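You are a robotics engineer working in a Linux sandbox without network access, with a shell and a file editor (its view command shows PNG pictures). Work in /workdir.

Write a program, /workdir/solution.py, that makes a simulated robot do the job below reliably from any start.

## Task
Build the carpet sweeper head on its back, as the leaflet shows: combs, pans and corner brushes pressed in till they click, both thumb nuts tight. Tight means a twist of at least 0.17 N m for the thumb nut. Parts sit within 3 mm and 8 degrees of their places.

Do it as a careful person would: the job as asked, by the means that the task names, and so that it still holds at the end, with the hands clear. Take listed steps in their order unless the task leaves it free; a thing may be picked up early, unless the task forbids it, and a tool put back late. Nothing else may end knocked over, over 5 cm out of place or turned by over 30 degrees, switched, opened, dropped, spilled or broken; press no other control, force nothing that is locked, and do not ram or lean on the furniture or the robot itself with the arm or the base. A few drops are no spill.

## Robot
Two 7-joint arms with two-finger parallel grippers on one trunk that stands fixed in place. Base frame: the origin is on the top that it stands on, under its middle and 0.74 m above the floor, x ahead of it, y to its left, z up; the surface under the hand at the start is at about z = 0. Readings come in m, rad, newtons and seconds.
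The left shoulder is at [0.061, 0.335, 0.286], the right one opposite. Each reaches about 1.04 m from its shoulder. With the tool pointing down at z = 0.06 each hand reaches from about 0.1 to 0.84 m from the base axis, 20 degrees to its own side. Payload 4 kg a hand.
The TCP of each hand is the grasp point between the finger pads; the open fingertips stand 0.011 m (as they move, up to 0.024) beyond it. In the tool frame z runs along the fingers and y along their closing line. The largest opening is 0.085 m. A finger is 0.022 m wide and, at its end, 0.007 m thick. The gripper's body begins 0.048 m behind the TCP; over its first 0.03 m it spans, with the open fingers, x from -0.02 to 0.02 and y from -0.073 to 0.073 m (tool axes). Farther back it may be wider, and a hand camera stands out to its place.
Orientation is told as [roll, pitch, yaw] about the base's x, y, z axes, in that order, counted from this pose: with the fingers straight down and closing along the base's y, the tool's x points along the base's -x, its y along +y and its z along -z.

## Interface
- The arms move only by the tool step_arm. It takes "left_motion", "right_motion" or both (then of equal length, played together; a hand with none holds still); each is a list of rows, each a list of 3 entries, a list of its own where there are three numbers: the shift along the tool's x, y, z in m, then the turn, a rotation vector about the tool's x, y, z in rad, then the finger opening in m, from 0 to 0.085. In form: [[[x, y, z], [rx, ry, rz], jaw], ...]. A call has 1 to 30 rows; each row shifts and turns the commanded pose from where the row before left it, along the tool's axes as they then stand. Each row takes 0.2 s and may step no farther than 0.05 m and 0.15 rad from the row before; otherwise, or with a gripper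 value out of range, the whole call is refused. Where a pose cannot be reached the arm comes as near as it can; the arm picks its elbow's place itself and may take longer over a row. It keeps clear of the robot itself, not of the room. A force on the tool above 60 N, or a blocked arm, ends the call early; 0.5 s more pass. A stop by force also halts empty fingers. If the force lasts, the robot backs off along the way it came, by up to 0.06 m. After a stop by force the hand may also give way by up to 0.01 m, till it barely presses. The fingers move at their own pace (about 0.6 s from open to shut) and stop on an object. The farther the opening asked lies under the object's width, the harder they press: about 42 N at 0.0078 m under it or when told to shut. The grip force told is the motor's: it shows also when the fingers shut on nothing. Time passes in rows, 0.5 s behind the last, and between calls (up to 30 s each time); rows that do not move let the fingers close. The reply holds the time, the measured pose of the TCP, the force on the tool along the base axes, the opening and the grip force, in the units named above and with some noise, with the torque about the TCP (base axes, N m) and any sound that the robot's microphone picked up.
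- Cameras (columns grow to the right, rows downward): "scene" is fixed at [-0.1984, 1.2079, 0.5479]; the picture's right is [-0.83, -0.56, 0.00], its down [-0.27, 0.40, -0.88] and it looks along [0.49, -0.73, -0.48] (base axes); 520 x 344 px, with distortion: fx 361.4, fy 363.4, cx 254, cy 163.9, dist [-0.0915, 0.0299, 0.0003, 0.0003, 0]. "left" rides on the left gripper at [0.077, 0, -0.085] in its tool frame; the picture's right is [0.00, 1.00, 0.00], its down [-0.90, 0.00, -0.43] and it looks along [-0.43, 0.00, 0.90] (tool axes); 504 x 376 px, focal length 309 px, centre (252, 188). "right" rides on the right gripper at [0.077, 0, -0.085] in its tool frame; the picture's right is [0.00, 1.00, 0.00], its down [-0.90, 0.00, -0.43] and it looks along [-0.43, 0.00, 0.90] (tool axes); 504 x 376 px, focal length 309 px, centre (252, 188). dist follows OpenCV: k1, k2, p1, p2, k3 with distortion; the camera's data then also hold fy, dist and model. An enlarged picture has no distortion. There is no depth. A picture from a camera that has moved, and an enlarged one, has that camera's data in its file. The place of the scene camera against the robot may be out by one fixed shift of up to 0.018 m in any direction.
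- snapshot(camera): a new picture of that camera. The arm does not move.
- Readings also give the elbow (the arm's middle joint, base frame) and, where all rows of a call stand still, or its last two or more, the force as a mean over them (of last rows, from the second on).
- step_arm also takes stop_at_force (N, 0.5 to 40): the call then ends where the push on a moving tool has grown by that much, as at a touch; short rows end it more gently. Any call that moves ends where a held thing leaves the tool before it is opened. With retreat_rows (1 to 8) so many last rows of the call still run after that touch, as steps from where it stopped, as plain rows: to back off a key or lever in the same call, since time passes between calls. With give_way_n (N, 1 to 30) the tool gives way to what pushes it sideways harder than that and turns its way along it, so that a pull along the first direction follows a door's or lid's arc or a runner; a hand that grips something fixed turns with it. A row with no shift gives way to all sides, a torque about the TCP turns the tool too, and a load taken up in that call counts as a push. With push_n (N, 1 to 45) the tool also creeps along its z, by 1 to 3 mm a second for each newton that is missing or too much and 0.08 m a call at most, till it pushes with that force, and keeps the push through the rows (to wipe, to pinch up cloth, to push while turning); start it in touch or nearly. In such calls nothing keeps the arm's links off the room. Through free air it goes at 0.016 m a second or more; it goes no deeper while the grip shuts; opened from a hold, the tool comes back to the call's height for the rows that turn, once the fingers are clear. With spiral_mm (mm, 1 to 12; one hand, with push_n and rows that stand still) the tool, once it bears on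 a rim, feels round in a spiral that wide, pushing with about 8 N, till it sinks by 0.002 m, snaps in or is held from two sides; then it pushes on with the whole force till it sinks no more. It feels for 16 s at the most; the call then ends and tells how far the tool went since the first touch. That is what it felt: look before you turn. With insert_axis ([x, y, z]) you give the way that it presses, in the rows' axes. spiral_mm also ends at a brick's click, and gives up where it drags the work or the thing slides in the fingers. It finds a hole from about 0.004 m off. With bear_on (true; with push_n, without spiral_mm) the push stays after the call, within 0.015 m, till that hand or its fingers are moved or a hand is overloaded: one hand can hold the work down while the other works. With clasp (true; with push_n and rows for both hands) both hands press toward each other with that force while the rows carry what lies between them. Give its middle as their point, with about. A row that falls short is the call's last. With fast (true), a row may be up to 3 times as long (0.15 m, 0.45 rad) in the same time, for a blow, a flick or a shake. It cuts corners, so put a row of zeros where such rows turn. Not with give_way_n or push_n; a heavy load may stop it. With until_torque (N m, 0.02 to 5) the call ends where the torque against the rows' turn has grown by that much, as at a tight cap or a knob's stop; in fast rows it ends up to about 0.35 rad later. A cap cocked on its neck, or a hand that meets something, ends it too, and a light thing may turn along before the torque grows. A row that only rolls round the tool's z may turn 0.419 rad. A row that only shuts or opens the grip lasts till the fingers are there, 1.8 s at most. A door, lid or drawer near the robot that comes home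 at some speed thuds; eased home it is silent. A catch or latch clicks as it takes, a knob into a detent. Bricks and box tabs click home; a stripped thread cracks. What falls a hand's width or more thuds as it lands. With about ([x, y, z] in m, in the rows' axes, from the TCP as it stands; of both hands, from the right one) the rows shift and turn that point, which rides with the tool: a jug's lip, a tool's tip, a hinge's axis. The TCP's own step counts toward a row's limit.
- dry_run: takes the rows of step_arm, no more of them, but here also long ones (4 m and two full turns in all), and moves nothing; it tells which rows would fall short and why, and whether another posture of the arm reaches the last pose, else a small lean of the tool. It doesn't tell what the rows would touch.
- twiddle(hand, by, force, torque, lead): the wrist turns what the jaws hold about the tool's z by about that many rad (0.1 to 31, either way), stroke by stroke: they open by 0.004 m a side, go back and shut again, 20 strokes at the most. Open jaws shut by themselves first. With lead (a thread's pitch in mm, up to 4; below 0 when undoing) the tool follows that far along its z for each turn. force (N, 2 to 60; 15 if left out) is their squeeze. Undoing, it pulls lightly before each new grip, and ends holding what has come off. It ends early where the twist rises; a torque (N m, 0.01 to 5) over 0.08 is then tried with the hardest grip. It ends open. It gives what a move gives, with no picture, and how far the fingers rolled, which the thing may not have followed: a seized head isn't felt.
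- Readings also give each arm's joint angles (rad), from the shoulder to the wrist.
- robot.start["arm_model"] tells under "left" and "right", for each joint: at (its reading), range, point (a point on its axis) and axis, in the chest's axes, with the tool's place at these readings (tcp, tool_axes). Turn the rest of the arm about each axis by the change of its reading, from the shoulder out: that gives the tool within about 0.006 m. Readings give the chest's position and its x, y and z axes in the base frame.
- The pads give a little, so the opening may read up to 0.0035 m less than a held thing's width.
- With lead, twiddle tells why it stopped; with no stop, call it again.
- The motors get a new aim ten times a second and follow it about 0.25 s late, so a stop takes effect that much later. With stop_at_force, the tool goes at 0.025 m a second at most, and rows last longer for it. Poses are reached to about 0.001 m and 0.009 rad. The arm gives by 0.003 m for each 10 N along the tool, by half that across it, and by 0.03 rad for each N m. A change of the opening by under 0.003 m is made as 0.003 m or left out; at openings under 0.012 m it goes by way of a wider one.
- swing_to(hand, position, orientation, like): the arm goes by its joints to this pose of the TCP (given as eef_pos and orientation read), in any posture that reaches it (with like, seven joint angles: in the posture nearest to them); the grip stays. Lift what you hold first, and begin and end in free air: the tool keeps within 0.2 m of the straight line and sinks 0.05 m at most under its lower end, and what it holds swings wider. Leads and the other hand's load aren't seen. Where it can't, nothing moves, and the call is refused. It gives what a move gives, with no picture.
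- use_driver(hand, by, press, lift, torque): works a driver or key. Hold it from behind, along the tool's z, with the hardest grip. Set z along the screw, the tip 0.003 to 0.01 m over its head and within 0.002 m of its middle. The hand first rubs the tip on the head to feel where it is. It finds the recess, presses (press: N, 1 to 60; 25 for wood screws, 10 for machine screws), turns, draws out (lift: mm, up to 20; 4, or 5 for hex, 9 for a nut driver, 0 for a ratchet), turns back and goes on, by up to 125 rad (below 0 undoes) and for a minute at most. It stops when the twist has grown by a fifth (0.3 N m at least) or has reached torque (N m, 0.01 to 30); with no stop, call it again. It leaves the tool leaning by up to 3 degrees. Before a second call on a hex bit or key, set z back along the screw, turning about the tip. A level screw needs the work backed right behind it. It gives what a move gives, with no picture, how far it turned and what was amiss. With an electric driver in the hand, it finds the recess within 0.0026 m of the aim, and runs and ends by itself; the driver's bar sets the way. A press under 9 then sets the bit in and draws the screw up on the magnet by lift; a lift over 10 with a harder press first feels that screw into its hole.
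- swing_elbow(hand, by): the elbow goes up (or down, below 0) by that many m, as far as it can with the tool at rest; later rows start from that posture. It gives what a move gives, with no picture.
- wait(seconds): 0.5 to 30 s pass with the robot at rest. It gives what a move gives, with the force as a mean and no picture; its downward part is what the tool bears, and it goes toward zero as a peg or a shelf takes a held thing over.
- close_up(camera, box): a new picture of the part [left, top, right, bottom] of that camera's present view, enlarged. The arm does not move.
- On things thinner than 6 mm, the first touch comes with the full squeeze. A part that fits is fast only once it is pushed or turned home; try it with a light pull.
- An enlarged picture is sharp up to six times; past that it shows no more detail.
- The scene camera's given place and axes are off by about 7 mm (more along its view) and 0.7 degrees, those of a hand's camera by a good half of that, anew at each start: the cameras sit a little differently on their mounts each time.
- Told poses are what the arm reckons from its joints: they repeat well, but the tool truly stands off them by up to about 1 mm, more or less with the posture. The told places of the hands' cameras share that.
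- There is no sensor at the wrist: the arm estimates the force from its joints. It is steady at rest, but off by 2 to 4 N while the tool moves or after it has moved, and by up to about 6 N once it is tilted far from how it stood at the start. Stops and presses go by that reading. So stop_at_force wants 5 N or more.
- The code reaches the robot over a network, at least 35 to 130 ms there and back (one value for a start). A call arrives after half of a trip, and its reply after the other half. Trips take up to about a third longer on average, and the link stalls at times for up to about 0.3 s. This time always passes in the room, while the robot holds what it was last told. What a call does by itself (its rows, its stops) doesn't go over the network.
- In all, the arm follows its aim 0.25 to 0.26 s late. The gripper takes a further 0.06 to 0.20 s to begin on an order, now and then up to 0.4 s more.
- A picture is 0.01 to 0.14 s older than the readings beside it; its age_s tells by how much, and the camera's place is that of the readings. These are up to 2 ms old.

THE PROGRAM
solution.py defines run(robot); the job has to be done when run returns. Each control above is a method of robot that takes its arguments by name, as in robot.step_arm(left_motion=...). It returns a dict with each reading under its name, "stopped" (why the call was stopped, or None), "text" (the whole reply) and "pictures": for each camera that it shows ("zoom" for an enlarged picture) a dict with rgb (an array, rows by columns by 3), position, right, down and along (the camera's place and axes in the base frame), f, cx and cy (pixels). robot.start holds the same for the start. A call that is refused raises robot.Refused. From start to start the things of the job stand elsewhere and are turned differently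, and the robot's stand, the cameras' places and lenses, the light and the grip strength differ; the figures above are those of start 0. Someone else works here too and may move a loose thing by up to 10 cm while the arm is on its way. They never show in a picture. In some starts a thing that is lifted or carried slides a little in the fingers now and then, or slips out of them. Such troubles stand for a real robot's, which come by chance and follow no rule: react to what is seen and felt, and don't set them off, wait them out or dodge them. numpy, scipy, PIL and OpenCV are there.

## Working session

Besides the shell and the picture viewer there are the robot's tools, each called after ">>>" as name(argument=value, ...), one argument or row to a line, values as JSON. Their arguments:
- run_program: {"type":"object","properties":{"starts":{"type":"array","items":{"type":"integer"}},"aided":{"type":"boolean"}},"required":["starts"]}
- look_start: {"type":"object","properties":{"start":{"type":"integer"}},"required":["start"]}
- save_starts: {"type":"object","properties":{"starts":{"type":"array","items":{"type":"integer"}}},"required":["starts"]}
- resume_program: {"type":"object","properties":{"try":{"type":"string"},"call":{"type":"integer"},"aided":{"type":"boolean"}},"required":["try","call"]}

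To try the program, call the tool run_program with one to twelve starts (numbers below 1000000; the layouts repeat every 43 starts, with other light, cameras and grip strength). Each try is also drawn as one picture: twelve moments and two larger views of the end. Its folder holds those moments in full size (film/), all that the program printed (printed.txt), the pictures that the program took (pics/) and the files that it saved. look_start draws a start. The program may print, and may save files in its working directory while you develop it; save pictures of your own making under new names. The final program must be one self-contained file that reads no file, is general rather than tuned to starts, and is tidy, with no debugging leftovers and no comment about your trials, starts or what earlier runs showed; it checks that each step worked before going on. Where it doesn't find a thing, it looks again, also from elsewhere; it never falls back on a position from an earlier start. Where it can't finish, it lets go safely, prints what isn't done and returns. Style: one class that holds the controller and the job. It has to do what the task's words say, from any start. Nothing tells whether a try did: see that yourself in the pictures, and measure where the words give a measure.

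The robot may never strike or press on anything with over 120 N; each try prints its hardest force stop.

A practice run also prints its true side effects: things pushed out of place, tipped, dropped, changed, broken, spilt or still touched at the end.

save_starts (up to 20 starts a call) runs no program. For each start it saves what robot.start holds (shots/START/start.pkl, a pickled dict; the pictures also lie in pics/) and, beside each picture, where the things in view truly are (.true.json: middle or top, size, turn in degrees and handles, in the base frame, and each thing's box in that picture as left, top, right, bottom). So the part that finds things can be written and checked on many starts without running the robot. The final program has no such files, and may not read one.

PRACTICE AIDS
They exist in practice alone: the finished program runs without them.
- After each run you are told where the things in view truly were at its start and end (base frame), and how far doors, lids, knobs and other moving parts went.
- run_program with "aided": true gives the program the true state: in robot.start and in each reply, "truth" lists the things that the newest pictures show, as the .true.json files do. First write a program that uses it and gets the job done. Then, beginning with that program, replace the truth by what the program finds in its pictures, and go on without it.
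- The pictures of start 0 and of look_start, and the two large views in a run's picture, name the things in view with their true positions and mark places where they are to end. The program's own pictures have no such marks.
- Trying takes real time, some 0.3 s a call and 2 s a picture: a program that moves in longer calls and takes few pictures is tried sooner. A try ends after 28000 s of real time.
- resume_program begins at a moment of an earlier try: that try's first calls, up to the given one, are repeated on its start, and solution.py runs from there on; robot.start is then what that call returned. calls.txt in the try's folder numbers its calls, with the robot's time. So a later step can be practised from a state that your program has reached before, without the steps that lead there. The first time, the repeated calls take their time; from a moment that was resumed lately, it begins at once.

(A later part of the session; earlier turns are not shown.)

```bash
cd /workdir; grep -vE 'view' runs/014_start4/log.txt | sed -E "s/ +/ /g; s/_dev._exp n0//" | cut -c1-260
```

```text
c1 t736 r _dev n0 [262.6 136.9 78.4] F [-0.11, 1.52, -0.18] o34.8 g0 
# start [([0.266, 0.236, 0.03], -92.0), ([0.263, 0.136, 0.058], -64.0)]
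c3 t791 r  [263.1 136.9 77.7] F [0.69, 2.38, 0.52] o35.2 g0 fingers rolled: 6.51 | strokes: 5 | stopped: the twist at the wrist rose to the torque asked for
# 0.05 [([0.266, 0.236, 0.03], -92.0), ([0.263, 0.136, 0.057], -101.0)]
c5 t803 r  [263. 136.7 77.6] F [-0.38, 0.91, 0.26] o34.8 g0 fingers rolled: 0.175 | strokes: 2 | stopped: the twist at the wrist rose to the torque asked for
# 0.1 [([0.266, 0.236, 0.03], -92.0), ([0.263, 0.136, 0.057], -112.0)]
c7 t814 r  [263. 136.4 77.4] F [1.0, 1.57, 0.43] o34.8 g0 fingers rolled: 0.017 | strokes: 2 | stopped: the twist at the wrist rose to the torque asked for
# 0.14 [([0.266, 0.236, 0.03], -92.0), ([0.263, 0.136, 0.057], -113.0)]
c9 t825 r  [263. 136.2 77.1] F [-0.32, 1.0, -0.11] o34.8 g0 fingers rolled: 0.0 | strokes: 2 | stopped: the twist at the wrist rose to the torque asked for
# 0.18 [([0.266, 0.236, 0.03], -92.0), ([0.263, 0.136, 0.057], -116.0)]
c11 t836 r  [263. 136.1 77. ] F [0.35, 2.48, -0.49] o34.8 g0 fingers rolled: 0.0 | strokes: 2 | stopped: the twist at the wrist rose to the torque asked for
# 0.22 [([0.266, 0.236, 0.03], -92.0), ([0.263, 0.136, 0.057], -117.0)]
c13 t847 r  [263.1 136. 76.8] F [-0.5, 2.96, -0.46] o34.8 g0 fingers rolled: 0.017 | strokes: 2 | stopped: the twist at the wrist rose to the torque asked for
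# 0.26 [([0.266, 0.236, 0.03], -92.0), ([0.263, 0.136, 0.057], -119.0)]
c15 t858 r  [263.3 136.1 76.7] F [0.27, 2.4, 0.53] o34.8 g0 fingers rolled: 0.017 | strokes: 2 | stopped: the twist at the wrist rose to the torque asked for
# 0.3 [([0.27, 0.236, 0.03], -94.0), ([0.263, 0.136, 0.057], -122.0)]
c17 t869 r  [262.2 135.9 76.9] F [-0.62, 1.74, 0.1] o34.8 g0 fingers rolled: 0.017 | strokes: 2 | stopped: the twist at the wrist rose to the torque asked for
# 0.35 [([0.273, 0.235, 0.03], -95.0), ([0.264, 0.135, 0.057], -125.0)]
c19 t882 r  [260.9 136.2 76.8] F [0.33, 2.66, 1.8] o34.8 g0 fingers rolled: 0.384 | strokes: 2 | stopped: the twist at the wrist rose to the torque asked for
# 0.4 [([0.317, 0.219, 0.03], -123.0), ([0.262, 0.135, 0.057], -154.0)]
c21 t894 r  [260.2 136.3 76.9] F [-1.1, 0.98, 1.07] o35.2 g0 fingers rolled: 0.017 | strokes: 2 | stopped: the twist at the wrist rose to the torque asked for
# 0.5 [([0.325, 0.212, 0.03], -129.0), ([0.261, 0.135, 0.057], -165.0)]
c23 t905 r  [255.7 137.2 76.6] F [0.17, 1.47, -0.03] o35.2 g0 fingers rolled: 0.122 | strokes: 2 | stopped: the twist at the wrist rose to the torque asked for
# 0.7 [([0.323, 0.212, 0.03], -133.0), ([0.255, 0.138, 0.057], -175.0)]
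c25 t932 r  [255.6 148.3 75.9] F [0.55, 2.08, 0.26] o0.0 g51 fingers rolled: 1.257 | strokes: 2 | stopped: the grip shut on nothing
# 1.0 [([0.308, 0.21, 0.03], -142.0), ([0.23, 0.148, 0.057], 175.0)]
END 356 cpu 2
```

```bash
cd /workdir && ls -la . src dev && wc -l src/*.py
```

```text
.:
total 112
drwxr-xr-x  9 agent agent  4096 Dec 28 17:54 .
drwxr-xr-x 22 root  root   4096 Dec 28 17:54 ..
drwxr-xr-x  2 agent agent  4096 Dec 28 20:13 dev
drwxr-xr-x  2 agent agent  4096 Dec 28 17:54 pics
drwxr-xr-x 28 agent agent  4096 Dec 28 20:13 runs
drwxr-xr-x 42 agent agent  4096 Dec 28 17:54 shots
-rw-r--r--  1 agent agent 73162 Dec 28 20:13 solution.py
drwxr-xr-x  2 agent agent  4096 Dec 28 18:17 src
drwxr-xr-x  3 agent agent  4096 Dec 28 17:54 start0
drwxr-xr-x  2 agent agent  4096 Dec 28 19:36 v

dev:
total 156
drwxr-xr-x 2 agent agent 4096 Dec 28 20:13 .
drwxr-xr-x 9 agent agent 4096 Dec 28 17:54 ..
-rw-r--r-- 1 agent agent 4547 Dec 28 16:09 base.py
-rw-r--r-- 1 agent agent  815 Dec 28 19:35 brief.py
-rw-r--r-- 1 agent agent  367 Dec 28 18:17 build.py
-rw-r--r-- 1 agent agent  979 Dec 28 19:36 crop.py
-rw-r--r-- 1 agent agent  374 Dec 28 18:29 ed.py
-rw-r--r-- 1 agent agent  196 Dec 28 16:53 he24left.pkl
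-rw-r--r-- 1 agent agent  196 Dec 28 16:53 he24right.pkl
-rw-r--r-- 1 agent agent  196 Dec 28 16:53 he26left.pkl
-rw-r--r-- 1 agent agent  196 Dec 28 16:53 he26right.pkl
-rw-r--r-- 1 agent agent  196 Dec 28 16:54 he37left.pkl
-rw-r--r-- 1 agent agent  196 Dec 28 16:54 he37right.pkl
-rw-r--r-- 1 agent agent 3649 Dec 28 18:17 hook.py
-rw-r--r-- 1 agent agent 1095 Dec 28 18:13 layouts.py
-rw-r--r-- 1 agent agent 1666 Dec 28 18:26 lib.py
-rw-r--r-- 1 agent agent 1265 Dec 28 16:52 m_f.py
-rw-r--r-- 1 agent agent  781 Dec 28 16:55 m_g.py
-rw-r--r-- 1 agent agent 1699 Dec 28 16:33 m_h.py
-rw-r--r-- 1 agent agent 3259 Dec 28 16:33 m_p.py
-rw-r--r-- 1 agent agent 1130 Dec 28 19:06 m_pan.py
-rw-r--r-- 1 agent agent 2322 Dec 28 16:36 m_q.py
-rw-r--r-- 1 agent agent 5764 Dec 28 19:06 meas.py
-rw-r--r-- 1 agent agent  700 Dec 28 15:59 mont.py
-rw-r--r-- 1 agent agent  491 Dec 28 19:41 restore.py
-rw-r--r-- 1 agent agent  812 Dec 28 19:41 resume.py
-rw-r--r-- 1 agent agent 1063 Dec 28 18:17 show.py
-rw-r--r-- 1 agent agent  668 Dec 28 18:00 t_b.py
-rw-r--r-- 1 agent agent 2118 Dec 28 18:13 t_find.py
-rw-r--r-- 1 agent agent  477 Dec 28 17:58 t_mask.py
-rw-r--r-- 1 agent agent  683 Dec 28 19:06 t_pan.py
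-rw-r--r-- 1 agent agent 1159 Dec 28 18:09 t_plan.py
-rw-r--r-- 1 agent agent  485 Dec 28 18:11 t_plan2.py
-rw-r--r-- 1 agent agent  732 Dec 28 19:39 t_x.py
-rw-r--r-- 1 agent agent 2266 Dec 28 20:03 x_nut.py
-rw-r--r-- 1 agent agent  801 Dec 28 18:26 x_servo.py
-rw-r--r-- 1 agent agent  369 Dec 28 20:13 x_tq.py

src:
total 80
drwxr-xr-x 2 agent agent  4096 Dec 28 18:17 .
drwxr-xr-x 9 agent agent  4096 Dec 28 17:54 ..
-rw-r--r-- 1 agent agent  7188 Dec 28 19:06 1_geom.py
-rw-r--r-- 1 agent agent  5174 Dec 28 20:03 2_models.py
-rw-r--r-- 1 agent agent 10059 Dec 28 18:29 3_vision.py
-rw-r--r-- 1 agent agent  7816 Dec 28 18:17 4_finding.py
-rw-r--r-- 1 agent agent 12770 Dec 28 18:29 5_planning.py
-rw-r--r-- 1 agent agent 20027 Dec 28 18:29 6_builder.py
  176 src/1_geom.py
   92 src/2_models.py
  195 src/3_vision.py
  152 src/4_finding.py
  233 src/5_planning.py
  407 src/6_builder.py
 1255 total
```

```bash
cd /workdir && cat src/1_geom.py src/2_models.py
```

```text
"""Build a carpet sweeper head with two arms, in the order of its leaflet.

Every thing is modelled by boxes and cylinders. It is found by its colour and measured by
fitting the model's edges to a hand camera's picture. A held part and its seat are measured
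in the same picture, so that the errors of camera and arm drop out. Lengths are in metres,
those of the models in millimetres; a pose is a 4 x 4 matrix.
"""
from functools import lru_cache
from itertools import product
from types import SimpleNamespace as Record

import cv2
import numpy as np
from numpy.linalg import inv, norm
from scipy.optimize import linear_sum_assignment
from scipy.spatial import cKDTree
from scipy.spatial.transform import Rotation

MM = 0.001
PI = np.pi
BOTH = (-1, 1)
HANDS = ("left", "right")
OTHER = {"left": "right", "right": "left"}
SIDE = {"left": 1, "right": -1}


# ---------------------------------------------------------------- poses

def pose(position=(0, 0, 0), turn=(0, 0, 0)):
    result = np.eye(4)
    result[:3, :3] = cv2.Rodrigues(np.array(turn, float))[0]
    result[:3, 3] = position
    return result


def shift(x=0.0, y=0.0, z=0.0):
    return pose((x, y, z))


def spin(x=0.0, y=0.0, z=0.0):
    return pose(turn=(x, y, z))


def apply(frame, points):
    return np.asarray(points) @ frame[:3, :3].T + frame[:3, 3]


def turn_of(frame):
    return Rotation.from_matrix(frame[:3, :3]).as_rotvec()


def wrap(angle):
    return (angle + PI) % (2 * PI) - PI


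def gap(a, b):
    """Distance between two poses as seen from above."""
    return norm(a[:2, 3] - b[:2, 3])


DOWN = spin(x=PI)
READING_ZERO = spin(y=PI)
NOMINAL_MOUNT = shift(0.0768, 0, -0.0846) @ spin(y=-0.445) @ spin(z=PI / 2)


# ---------------------------------------------------------------- solids

def box(x0, x1, y0, y1, z0, z1, round_about=-1):
    return [min(x0, x1), min(y0, y1), min(z0, z1), max(x0, x1), max(y0, y1), max(z0, z1), round_about]


def post(x, y, radius, z0, z1):
    return box(x - radius, x + radius, y - radius, y + radius, z0, z1, 2)


def axle(radius, x0, x1):
    return box(x0, x1, -radius, radius, -radius, radius, 0)


def solid(blocks):
    """The union of boxes and cylinders."""
    blocks = np.array(blocks, float)
    low, high, axis = blocks[:, :3] * MM, blocks[:, 3:6] * MM, blocks[:, 6].astype(int)
    return Record(middle=(low + high) / 2, half=(high - low) / 2, axis=axis, low=low.min(0), high=high.max(0),
                  radial=(axis[:, None] >= 0) & (np.arange(3) != axis[:, None]),
                  radius=norm(np.maximum(-low.min(0), high.max(0))))


def distance(shape, points):
    """Signed distance from each point to the solid."""
    offset = np.abs(points[:, None] - shape.middle)
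    beyond = offset - shape.half
    is_round = shape.axis >= 0
    if is_round.any():
        radial = shape.radial[is_round]
        rim = norm(offset[:, is_round] * radial, axis=2) - (shape.half[is_round] * radial).max(1)
        end = (beyond[:, is_round] * ~radial).sum(2)
        beyond[:, is_round] = np.stack([rim, end, np.full_like(rim, -1)], 2)
    return (norm(np.maximum(beyond, 0), axis=2) + np.minimum(beyond.max(2), 0)).min(1)


def crosses(shape, points, eye, grow=-0.05 * MM, behind=False):
    """Whether the solid lies between each point and the eye (or, with behind, anywhere on that line)."""
    half = shape.half + grow
    start = (points[:, None] - shape.middle) / half
    way = (eye - points)[:, None] / half + 1e-9
    a = (way * way * shape.radial).sum(2) + 1e-12
    b = (start * way * shape.radial).sum(2)
    square = b * b - a * ((start * start * shape.radial).sum(2) - 1)
    root = np.sqrt(np.maximum(square, 0))
    enter = np.maximum((-start / way - 1 / np.abs(way)).max(2), (-b - root) / a)
    leave = np.minimum((-start / way + 1 / np.abs(way)).min(2), (-b + root) / a)
    return ((square > 0) & (leave > enter) & (behind | (leave > 0))).any(1)


def spaced(length, step):
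    """Evenly spread values within -1..1, about a step apart on that length."""
    count = max(1, round(length / step))
    return (2 * np.arange(count) + 1) / count - 1


def modelled(blocks, step, holes=(), tinted=None, edgeless=()):
    """A solid with samples of its convex edges, and of the inside of its first (tinted) blocks."""
    shape, unit, rows = solid([*blocks, *edgeless]), np.eye(3), []
    shape.step = step * MM
    for middle, half, axis in zip(shape.middle[:len(blocks)], shape.half, shape.axis):
        for k in range(3) if axis < 0 else [axis]:
            along, a, b = unit[k], unit[(k + 1) % 3], unit[(k + 2) % 3]
            if axis < 0:
                rows += [(middle + half * (t * along + i * a + j * b), along, a, b)
                         for t in spaced(2 * half[k], shape.step) for i in BOTH for j in BOTH]
                continue
            for angle in PI * spaced(max(2 * PI * half @ a, 10 * shape.step), shape.step):
                out = np.cos(angle) * a + np.sin(angle) * b
                rows += [(middle + half * (out + i * along), np.cross(along, out), out, along) for i in BOTH]
    points, tangents, a, b = np.array(rows).transpose(1, 0, 2)
    filled = sum(distance(shape, points + 0.15 * MM * (i * a + j * b)) < 0 for i in BOTH for j in BOTH)
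    shape.points, shape.tangents = points[filled == 1], tangents[filled == 1]
    for radius, z in holes:
        angle = PI * spaced(24, 1)
        out = np.c_[np.cos(angle), np.sin(angle), 0 * angle]
        shape.points = np.r_[shape.points, (radius * out + [0, 0, z]) * MM]
        shape.tangents = np.r_[shape.tangents, np.cross([0, 0, 1], out)]
    cloud = np.random.default_rng(0).uniform(shape.low, shape.high, (3000, 3))
    shape.filling = cloud[distance(solid([*blocks[:tinted], *edgeless]), cloud) < -0.6 * MM][:80]
    return shape


def edges_seen(shape, eye):
    """Points and tangents of the edges and cylinder flanks that show from the eye."""
    points, tangents = [shape.points], [shape.tangents]
    for middle, half, axis, radial in zip(shape.middle, shape.half, shape.axis, shape.radial):
        towards, radius = (eye - middle) * radial, (half * radial).max()
        if axis < 0 or norm(towards) < 1.2 * radius:
            continue
        along, cosine = np.eye(3)[axis], radius / norm(towards)
        line = middle + cosine ** 2 * towards + np.outer(spaced(2 * half[axis], shape.step), half * along)
        aside = cosine * np.sqrt(1 - cosine ** 2) * np.cross(along, towards)
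        points += [line + aside, line - aside]
        tangents += [np.tile(along, (2 * len(line), 1))]
    points, tangents = np.vstack(points), np.vstack(tangents)
    shown = ~crosses(shape, points, eye)
    return points[shown], tangents[shown]


def skin(shape, step):
    """Points on the surface of a solid, for clearance checks."""
    found = []
    for middle, half, radial in zip(shape.middle, shape.half, shape.radial):
        grid = np.stack(np.meshgrid(*[np.linspace(-1, 1, 2 + int(2 * h / step)) for h in half]), -1).reshape(-1, 3)
        grid = grid[np.abs(grid).max(1) == 1]
        grid /= np.where(radial, np.maximum(1, norm(grid * radial, axis=1))[:, None], 1)
        found.append(middle + half * grid)
    return np.vstack(found)


# ---------------------------------------------------------------- the kit

def housing_shape():
    blocks = [box(-118, 118, -98, 98, 0, 4)]
    for s in BOTH:
        blocks += [box(-118, 118, s * 94.85, s * 98, 0, 43.9), box(s * 114.8, s * 118, -98, 98, 0, 43.9),
                   box(-88, 88, s * 37.5, s * 39.5, 1, 8.8), box(-88, 88, s * 54.5, s * 56.5, 1, 8.8),
                   box(s * 86, s * 90.5, -96, 96, 1, 37), box(s * 109.85, s * 116, -96, 96, 1, 37),
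                   post(s * 100.2, 0, 7, 1, 44), post(s * 100.2, 0, 3, 1, 59.5),
                   box(-114, 114, s * 97, s * 100.7, 17, 26.2),
                   box(s * 86, s * 90.5, -18.6, 18.6, 1, 44), box(s * 109.85, s * 116, -48.1, 48.1, 1, 44)]
        for t in BOTH:
            blocks += [box(s * 86, s * 90.5, t * 26.4, t * 48.1, 1, 44), box(s * 86, s * 90.5, t * 55.9, t * 96, 1, 44),
                       box(s * 109.85, s * 116, t * 55.9, t * 96, 1, 44), box(s * 116, s * 130, t * 69, t * 91, 0, 40),
                       post(s * 135, t * 80, 14.85, 0, 44), post(s * 135, t * 80, 2.3, 1, 53.3)]
    return modelled(blocks, 3)


def rack_shape():
    blocks = [box(-95, 95, -25, 25, 0, 4.5)]
    for x in RACK_SLOTS:
        for s in BOTH:
            blocks += [box(x + s * 10.1, x + s * 15.2, y0, y1, 1, top)
                       for y0, y1, top in ((-12, 12, 27), (-12, -4, 34), (4, 12, 34))]
    return modelled(blocks, 3, tinted=1)


def cradle_shape():
    blocks = [box(-92, 92, -54.6, 54.6, 0, 4.5)]
    for s in BOTH:
        blocks += [box(s * 86, s * 92, y0, y1, 1, top)
                   for y0, y1, top in ((-54.6, 54.6, 25), (-54.6, -40, 32), (-32, 32, 32), (40, 54.6, 32))]
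    return modelled(blocks, 3)


RACK_SLOTS = (-78, -26, 26, 78)
SHAPES = {
    "housing": housing_shape(),
    "rack": rack_shape(),
    "cradle": cradle_shape(),
    "comb": modelled([box(-84.9, 84.9, -6.95, 6.95, 0.2, 3.8), box(-70, 70, -1.5, 1.5, 1, 37.7)], 2),
    "pan": modelled([box(-83.1, 83.1, -15.05, 15.05, 0, 1), box(-3, 3, -14.95, 14.95, 1, 39.95)]
                    + [box(-83.5, 83.5, s * 15.95, s * 18.5, 31.8, 32.4) for s in BOTH]
                    + [box(s * 83.55, s * 85.5, -16, 16, 31.8, 32.4) for s in BOTH], 2.5,
                    edgeless=[block for s in BOTH for x, y, z in ((83.1, 15.05, 0.5), (84.3, 16.8, 16)) for block in (
                        box(-x, x, s * (y - 2), s * y, z, z + 16), box(s * (x - 2), s * x, -y, y, z, z + 16))]),
    "wheel": modelled([axle(23.2, -4.5, 4.5), axle(21.7, -6, 6), axle(16.5, -6.25, 6.25), axle(4.5, -9, 9),
                       axle(3, -13.2, 13.2)], 1.5, tinted=2),
    "roller": modelled([axle(20.5, -64.5, -16.4), axle(20.5, 16.4, 64.5), axle(8.6, -78.2, 78.2),
                        axle(4.9, -85.1, 85.1), axle(3, -89.2, 89.2)], 2, tinted=2),
    "guard": modelled([box(-14.45, 14.45, -27.4, 27.4, 0.2, 7.8)]
                      + [box(s * 9.75, s * 14.45, -82.85, 82.85, 0.2, 7.8) for s in BOTH]
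                      + [box(-14.45, 14.45, s * 76.7, s * 82.85, 0.2, 7.8) for s in BOTH], 2,
                      holes=((3.55, 7.9), (3.55, 0.1))),
    "nut": modelled([post(0, 0, 12.4, 0, 10.5)], 1, holes=((3.2, 10.5), (3.2, 0))),
    "brush": modelled([post(0, 0, 13.9, 0.3, 9.8), post(0, 0, 12.5, 1, 11)], 1),
}
BULKS = dict(SHAPES, brush=solid([post(0, 0, 13.9, 0, 19)]),
             leaflet=solid([box(-93 + 8.7 * k, 97, -210, 210, 0, 13.3 * (k + 1)) for k in range(20)]),
             robot=solid([post(0, 0, 50, 0, 55), post(0, 0, 25, 0, 120), box(-100, 78, -28, 28, 105, 135),
                          post(-60, 0, 42, 105, 145), box(-60, 15, -18, 18, 120, 300), box(-260, -30, -18, 18, 250, 900),
                          post(60, 330, 47, 0, 340), post(60, -330, 47, 0, 340)]))
SKINS = {kind: skin(BULKS[kind], 0.005) for kind in SHAPES}


def fingertip(opening):
    """How far the fingertips stand beyond the TCP; they move on an arc."""
    return np.sqrt(0.0575 ** 2 - (opening / 2 - 0.0057) ** 2) - 0.0332


@lru_cache(maxsize=None)
def gripper(opening_mm):
    """The hand at that opening: what hides things from its camera, and its surface in three degrees of detail."""
    y, tip = opening_mm / 2, fingertip(opening_mm * MM) / MM
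    fingers, links = [], []
    for s in BOTH:
        fingers += [box(-11, 11, s * y, s * (y + 7.5), tip - 37.5, tip),
                    box(-7, 7, s * (y + 7), s * (y + 12), tip - 37.5, tip - 6)]
        links += [box(-14, 14, s * y, s * (y + 18), tip - 52, tip - 36),
                  box(-20, 20, s * y, s * (y + 32), tip - 62, tip - 43),
                  box(-20, 20, 0, s * (y / 2 + 52), -100, tip - 60)]
    body = [post(0, 0, 47, -330, -85), box(35, 104, -16, 16, -118, -76), box(-62, -35, -18, 18, -110, -66),
            box(30, 88, -46, 46, -165, -125)]
    return Record(shape=solid(fingers + links), fingers=skin(solid(fingers), 0.005),
                  links=skin(solid(links), 0.014), body=skin(solid(body), 0.03))


OPEN_PADS = modelled([block for s in BOTH for block in (
    box(-10.95, 11, s * 42.85, s * 49.55, -26.8, 7.8), box(0, 11.2, s * 44.27, s * 49.55, -25.8, 6.8),
    box(-8.5, 8.5, s * 42.85, s * 49.55, 0, 10.8))], 1.2)
```

```bash
cd /workdir && cat src/3_vision.py src/4_finding.py
```

```text
# ---------------------------------------------------------------- pictures

def make_view(picture, tool, mount, opening):
    image = cv2.GaussianBlur(picture["rgb"].astype(np.float32), (0, 0), 0.7)
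    return Record(image=image, tool=tool, camera=tool @ mount, f=picture["f"], masks={},
                  centre=np.array([picture["cx"], picture["cy"]]) - 0.5,
                  hand=(gripper(round(opening / MM)).shape, tool))


def project(view, points):
    local = (points - view.camera[:3, 3]) @ view.camera[:3, :3]
    return local[..., :2] / np.maximum(local[..., 2:], 0.01) * view.f + view.centre


def rays(view, pixels):
    flat = (pixels - view.centre) / view.f
    return np.c_[flat, np.ones(len(flat))] @ view.camera[:3, :3].T


def on_level(view, pixels, z):
    """Where the pixels' rays meet the level z."""
    way, eye = rays(view, pixels), view.camera[:3, 3]
    return eye + way * ((z - eye[2]) / np.minimum(way[:, 2:], -0.05))


def in_frame(view, pixels, border=3):
    return ((pixels > border) & (pixels < np.array(view.image.shape[1::-1]) - 1 - border)).all(-1)


def sample(image, pixels, outside=None):
    border = cv2.BORDER_REPLICATE if outside is None else cv2.BORDER_CONSTANT
    return cv2.remap(image, np.clip(pixels, -9, 9999).astype(np.float32), None, cv2.INTER_LINEAR,
                     borderMode=border, borderValue=outside or 0)


def covered(view, points, blockers, grow=1.2 * MM):
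    """Whether each point is hidden by one of the (shape, pose) pairs."""
    hidden = np.zeros(len(points), bool)
    for shape, frame in blockers:
        back = inv(frame)
        hidden |= crosses(shape, apply(back, points), apply(back, view.camera[:3, 3]), grow)
    return hidden


def colour_mask(view, colour):
    """1 where the picture has that colour, 0 where it has not, and NaN behind the fingers."""
    if not view.masks:
        image = view.image
        light = image.max(2)
        plain = (light - image.min(2) < 0.3 * light) & (light > 0.7 * np.percentile(light, 70))
        grey = np.median(image[plain], axis=0) if plain.sum() > 500 else np.full(3, 140.0)
        hue, strength, value = cv2.split(cv2.cvtColor((image / grey).astype(np.float32), cv2.COLOR_RGB2HSV))
        vivid = strength * value > 0.05
        around = cv2.morphologyEx(cv2.blur(value, (3, 3)), cv2.MORPH_CLOSE, patch(view, 0.045))
        speckle = np.sqrt(np.abs(cv2.cornerMinEigenVal(value, 5))) > 0.028 * (cv2.blur(value, (5, 5)) + 0.05)
        speckle = cv2.morphologyEx(np.uint8(speckle & (strength < 0.45)), cv2.MORPH_OPEN, patch(view, 0.014))
        green = (hue > 75) & (hue < 170) & (strength > 0.17) & (strength * value > 0.035)
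        rows, columns = light.shape
        grid = np.mgrid[2:rows:4, 2:columns:4][::-1].transpose(1, 2, 0)
        fingers = covered(view, view.camera[:3, 3] + rays(view, grid.reshape(-1, 2)), [view.hand])
        fingers = cv2.resize(fingers.reshape(grid.shape[:2]).astype(np.float32), (columns, rows)) > 0.2
        masks = {
            "red": vivid & ((hue < 14) | (hue > 340)) & (strength > 0.38),
            "yellow": vivid & (hue > 36) & (hue < 68) & (strength > np.clip(1.5 - value, 0.16, 0.55)),
            "wood": vivid & (hue > 15) & (hue < 43) & (strength > 0.27),
            "brown": (hue > 8) & (hue < 42) & (strength > 0.25) & (value < 0.75),
            "green": green,
            "tufted": cv2.morphologyEx(green | speckle, cv2.MORPH_CLOSE, patch(view, 0.008)),
            "blue": vivid & (hue > 195) & (hue < 235) & (strength > 0.38),
            "dark": (value < 0.62 * around) & (strength * value < 0.13),
            "inked": (strength > 0.3) | (value < 0.6 * around),
            "bare": (strength < 0.22) & (value > 0.7 * around),
            "grey": strength < 0.22}
        view.masks = {name: np.where(fingers, np.nan, mask).astype(np.float32) for name, mask in masks.items()}
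    return view.masks[colour]


def patch(view, width):
    """A square of pixels that is about that wide on the table."""
    size = max(3, int(width * view.f / view.camera[2, 3]) | 1)
    return np.ones((size, size), np.uint8)


def search(score, spread, count=1000, rounds=4):
    """Random search around zero that narrows down on the best trials; score(trials, fineness)."""
    random = np.random.default_rng(1)
    best = np.zeros((1, len(spread)))
    for k in range(rounds):
        noise = random.normal(size=(count, len(spread))) * spread * (0.6 * 0.45 ** k if k else 1.2)
        trials = np.r_[best, best[random.integers(len(best), size=count)] + noise]
        scores = score(trials, 0.5 ** k)
        best = trials[np.argsort(-scores)[:max(3, 24 >> k)]]
    return best[0], scores.max()


def edge_model(shape, frame, view, about, blockers, outline):
    """The model's visible edge points in the picture: pixels, normals, their change with the pose, px per m."""
    eye = apply(inv(frame), view.camera[:3, 3])
    points, tangents = edges_seen(shape, eye)
    world = apply(frame, points)
    keep = in_frame(view, project(view, world))
    keep[keep] = ~covered(view, world[keep], blockers)
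    points, tangents, world = points[keep], tangents[keep], world[keep]
    across = np.cross(tangents, points - eye)
    across /= norm(across, axis=1, keepdims=True) + 1e-12
    if outline:
        ahead, back = (crosses(shape, points + s * 0.7 * MM * across, eye, behind=True) for s in (1, -1))
        world, across = world[ahead != back], (across * np.where(ahead, -1, 1)[:, None])[ahead != back]
    across = across @ frame[:3, :3].T
    normals = (across @ view.camera[:3, :3])[:, :2]
    length = norm(normals, axis=1, keepdims=True) + 1e-9
    scale = view.f / ((world - view.camera[:3, 3]) @ view.camera[:3, 2:3]) / length
    local = across @ about[:3, :3]
    slopes = np.c_[local, np.cross(apply(inv(about), world), local)] * scale
    return project(view, world), normals / length, slopes, scale[:, 0]


def edge_profiles(image, pixels, normals, offsets):
    """Contrast across each edge point at these offsets; in a mask, the fall from inside to outside."""
    step = offsets[1] - offsets[0]
    line = np.r_[offsets[0] - step, offsets, offsets[-1] + step]
    spots = pixels[:, None] + line[:, None] * normals[:, None]
    along = (normals[:, ::-1] * [1, -1])[:, None]
    values = sum(sample(image, spots + k * along) for k in (-1.7, 0, 1.7)) / 3
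    fall = values[:, :-2] - values[:, 2:]
    return norm(fall, axis=2) if image.ndim == 3 else 60 * np.maximum(np.nan_to_num(fall), 0)


def align(shape, frame, view, spread, about=None, blockers=None, mask=None):
    """Fit a model's edges to a picture, or its outline to a mask.

    spread is the doubt about the pose: three shifts and three turns in the frame about.
    Gives the fitted pose and the share of the model's edge points that lie on an edge.
    """
    about = pose(frame[:3, 3]) if about is None else about
    blockers = [view.hand] if blockers is None else blockers
    image = view.image if mask is None else cv2.GaussianBlur(mask, (3, 3), 0.8)
    spread, change, share = np.array(spread, float), np.zeros(6), 0.0

    def moved():
        return about @ pose(change[:3], change[3:]) @ inv(about) @ frame

    for doubt in (1.0, 0.25, 0.0):
        pixels, normals, slopes, scale = edge_model(shape, moved(), view, about, blockers, mask is not None)
        if len(pixels) < 15:
            return frame, 0.0
        wander = norm(slopes * spread * doubt, axis=1)
        if np.percentile(wander, 90) > 1:
            some = slice(None, None, 1 + len(pixels) // 500)
            change += best_overlay(image, pixels[some], normals[some], slopes[some], spread, doubt, change)
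        if doubt < 1:
            change, share = snap_to_edges(image, pixels, normals, slopes, scale, spread, change)
    return moved(), share


def best_overlay(image, pixels, normals, slopes, spread, doubt, change):
    """The change of pose that lays the most edge points on contrast."""
    wander = np.percentile(norm(slopes * spread * doubt, axis=1), 90)
    step = max(1.0, wander / 20)
    count = int(3 * wander / step) + 4
    contrast = edge_profiles(image, pixels, normals, step * np.arange(-count, count + 1))
    contrast = (contrast / (contrast + 25)).astype(np.float32)
    starts = np.arange(len(pixels)) * (2 * count + 1)

    def score(trials, fineness):
        width = int(0.3 * wander * fineness / step) | 1
        table = cv2.blur(cv2.dilate(contrast, np.ones((1, width), np.uint8)), (width, 1))
        table[:, [0, -1]] = 0
        index = np.clip(trials @ slopes.T / step + count + 0.5, 0, 2 * count).astype(int)
        return table.ravel()[index + starts].mean(1) - 0.003 * (((change + trials) / spread) ** 2).sum(1)

    return search(score, spread * doubt)[0]


def snap_to_edges(image, pixels, normals, slopes, scale, spread, start):
    """Robust least squares on the nearest strong edges."""
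    offsets, rows = np.arange(-7, 7.1, 0.5), np.arange(len(pixels))
    contrast = edge_profiles(image, pixels, normals, offsets)
    left, middle, right = contrast[:, :-2], contrast[:, 1:-1], contrast[:, 2:]
    peaks = np.sqrt(middle) * ((middle >= left) & (middle >= right) & (middle > 3))
    places = offsets[1:-1] + 0.25 * (right - left) / np.maximum(2 * middle - left - right, 1e-3)
    tolerance = np.maximum(0.7, 0.3 * MM * scale)
    change = start.copy()
    for slack in (3, 2, 1.5, 1, 1, 1):
        expected = slopes @ (change - start)
        pick = (peaks * np.exp(-((offsets[1:-1] - expected[:, None]) / (2 * slack * tolerance[:, None])) ** 2)).argmax(1)
        strength = peaks[rows, pick] ** 2
        miss = np.where(strength > 0, places[rows, pick] - expected, 0)
        weight = strength / (strength + 10) / (1 + (miss / (slack * tolerance)) ** 2) / tolerance ** 2
        weight *= min(1, 150 / len(pixels))
        change += np.linalg.solve((slopes.T * weight) @ slopes + np.diag(spread ** -2),
                                  slopes.T @ (weight * miss) - change / spread ** 2)
    return change, np.mean((strength > 5) & (np.abs(miss) < 1.5 * tolerance))


# ---------------------------------------------------------------- finding things

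COLOURS = {"housing": "red", "rack": "wood", "cradle": "wood", "comb": "yellow", "pan": "blue", "wheel": "grey",
           "roller": "wood", "guard": "dark", "nut": "yellow", "brush": "tufted"}
TILTS = {"comb": (0, 1.728), "pan": (0, PI / 2, PI), "brush": (0, PI / 2, PI), "nut": (0, PI / 2)}
ON_TABLE = (0.004, 0.004, 0.0005, 0.003, 0.003, 0.03)


def resting(kind, tilt=0.0):
    """The pose of a thing that rests on the table at the origin, tipped about its x."""
    points = apply(spin(x=tilt), SKINS[kind])
    low, high = points.min(0), points.max(0)
    return shift(0, -(low[1] + high[1]) / 2, -low[2]) @ spin(x=tilt)


def contents(kind, frame):
    """Kind and pose of the parts that a full holder bears."""
    if kind == "rack":
        return [("wheel", frame @ shift(x * MM, 0, 0.030)) for x in RACK_SLOTS]
    return [("roller", frame @ shift(0, s * 0.036, 0.028)) for s in BOTH if kind == "cradle"]


def placed(trials, points):
    """The points, turned and shifted on the table by each trial (x, y, yaw)."""
    flat = (points[:, 0] + 1j * points[:, 1]) * np.exp(1j * trials[:, 2:]) + trials[:, :1] + 1j * trials[:, 1:2]
    return np.stack([flat.real, flat.imag, np.broadcast_to(points[:, 2], flat.shape)], -1)


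def coverage(views, colour, points):
    """For each set of points, the share of their sightings that show the colour."""
    total = count = 0
    for view in views:
        values = sample(colour_mask(view, colour), project(view, points), outside=np.nan)
        total, count = total + np.nansum(values, -1), count + np.isfinite(values).sum(-1)
    return total / np.maximum(count, 0.8 * points.shape[-2])


def best_place(views, colour, inside, outside, trials, spread):
    """Near the best of the trials, the place where the inside points show the colour and the outside ones don't."""
    def score(some):
        return coverage(views, colour, placed(some, inside)) - 0.7 * coverage(views, colour, placed(some, outside))

    start = trials[score(trials).argmax()]
    change, best = search(lambda some, _: score(start + some), np.array(spread), count=200)
    x, y, yaw = start + change
    return pose((x, y, 0), (0, 0, yaw)), best


@lru_cache(maxsize=None)
def probes(kind, tilt):
    """Points within a resting thing, and points on the table around it."""
    rest, shape = resting(kind, tilt), SHAPES[kind]
    reach = shape.radius + 0.02
    ground = np.random.default_rng(0).uniform((-reach, -reach, 0), (reach, reach, 0), (4000, 3))
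    outline = apply(rest, SKINS[kind])[:, :2]
    away = cKDTree(outline).query(ground[:, :2])[0]
    return apply(rest, shape.filling), ground[(away > 0.004) & (away < 0.011)][:60]


def shown_share(view, kind, frame):
    points = apply(frame, SHAPES[kind].filling)
    return np.isfinite(sample(colour_mask(view, COLOURS[kind]), project(view, points)[None], outside=np.nan)).mean()


def sightings(kind, views, tilts, others, near=None, within=0.0):
    """Things of a kind that rest on the table beside the others, the likeliest first.

    With near, only those within that distance of this pose.
    """
    shape, colour, random, found = SHAPES[kind], COLOURS[kind], np.random.default_rng(2), []
    size = np.sort(shape.high - shape.low)
    for view in views:
        mask = cv2.morphologyEx(np.uint8(colour_mask(view, colour) == 1), cv2.MORPH_CLOSE,
                                patch(view, 0.018 if kind == "rack" else 0.004))
        count, labels, stats, _ = cv2.connectedComponentsWithStats(mask)
        areas = stats[:, cv2.CC_STAT_AREA] * (view.camera[2, 3] / view.f) ** 2 / (size[1] * size[2])
        for label in np.flatnonzero((areas > 0.08) & (areas < 12) & (np.arange(count) > 0)):
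            pixels = random.permutation(np.argwhere(labels == label)[:, ::-1])[:500]
            spots = on_level(view, pixels, size[0] / 2)
            spots = spots[~covered(view, spots, bulks(others), grow=0.002)]
            if near is not None:
                spots = spots[norm(spots[:, :2] - near[:2, 3], axis=1) < within + shape.radius]
            for _ in range(3):
                spots = spots[~covered(view, spots, bulks(found), grow=0.006)]
                if areas[label] * len(spots) < (0.2 if areas[label] > 0.5 else 0.06) * len(pixels):
                    break
                thing = max((fit for tilt in tilts for fit in fit_blob(kind, views, tilt, spots, random)),
                            key=lambda fit: fit.quality, default=None)
                if thing is None or thing.quality < 0.3:
                    break
                found.append(thing)
    found = [thing for thing in found if near is None or gap(thing.frame, near) < within]
    found.sort(key=lambda thing: -thing.quality)
    return [a for k, a in enumerate(found) if not any(overlap(a, b) for b in found[:k])]


def overlap(a, b):
    points = apply(inv(b.frame) @ a.frame, SHAPES[a.kind].filling)
    return np.mean(distance(BULKS[b.kind], points) < 0.004) > 0.15


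def bulks(things):
    return [(BULKS[thing.kind], thing.frame) for thing in things]


def fit_blob(kind, views, tilt, spots, random):
    """Lay a resting thing over the spots of a coloured blob; a tipped one both ways round."""
    shape, colour = SHAPES[kind], COLOURS[kind]
    shares = [in_frame(view, project(view, spots)).mean() for view in views]
    views = [views[k] for k in np.argsort(shares)[::-1][:3] if shares[k] > 0]
    trials = np.c_[spots[random.integers(len(spots), size=700), :2], random.uniform(-PI, PI, 700)]
    place, score = best_place(views, colour, *probes(kind, tilt), trials, (0.15 * shape.radius,) * 2 + (0.12,))
    for turn in [0, PI] if 0 < tilt < PI else [0]:
        if score > 0.4:
            frame = place @ spin(z=turn) @ resting(kind, tilt)
            view = max(views, key=lambda view: shown_share(view, kind, frame))
            blockers = [view.hand] + [(SHAPES[part], at) for part, at in contents(kind, frame)]
            frame, quality = measure(kind, frame, view, 2.5, blockers)
            yield Record(kind=kind, frame=frame, quality=quality * likeness(kind, frame, views))


def measure(kind, frame, view, doubt, blockers):
    """Fit a resting thing, first to its colour's outline and then to its edges; gives pose and share of edges."""
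    shape = SHAPES[kind]
    spread = np.multiply(ON_TABLE, (doubt, doubt, 1, 1, 1, doubt))
    frame, outline = align(shape, frame, view, spread, blockers=blockers, mask=colour_mask(view, COLOURS[kind]))
    frame, edges = align(shape, frame, view, np.multiply(ON_TABLE, 0.5), blockers=blockers)
    return frame, (outline + edges) / 2


def likeness(kind, frame, views):
    """How well the colours within a thing's outline bear it out, from 0 to 1."""
    filling = apply(frame, SHAPES[kind].filling)[None]
    share = coverage(views, COLOURS[kind], filling)[0]
    if kind == "brush":
        share *= min(1, 0.6 + 4 * max(coverage([view], "green", filling)[0] for view in views))
    return share


def find_leaflet(views, housing):
    """The leaflet stands behind the housing; its nine red drawings give its place."""
    def face(across, up):
        return np.array([(-0.097 + 0.55 * u, a, 0.835 * u) for a in across for u in up])

    drawings = face([y + d for y in (-0.135, 0, 0.135) for d in (-0.025, 0, 0.025)],
                    [u + d for u in (0.047, 0.122, 0.214) for d in (-0.008, 0.008)])
    margins = np.r_[face((-0.205, -0.069, 0.069, 0.205), np.linspace(0.01, 0.26, 8)),
                    face(np.linspace(-0.2, 0.2, 9), (0.003, 0.085, 0.17, 0.27))]
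    trials = np.random.default_rng(3).uniform(-1, 1, (3000, 3)) * (0.15, 0.15, 0.5) + (*housing[:2, 3], 0) + (0.31, 0, 0)
    return best_place(views, "inked", drawings, margins, trials, (0.02, 0.02, 0.08))
```

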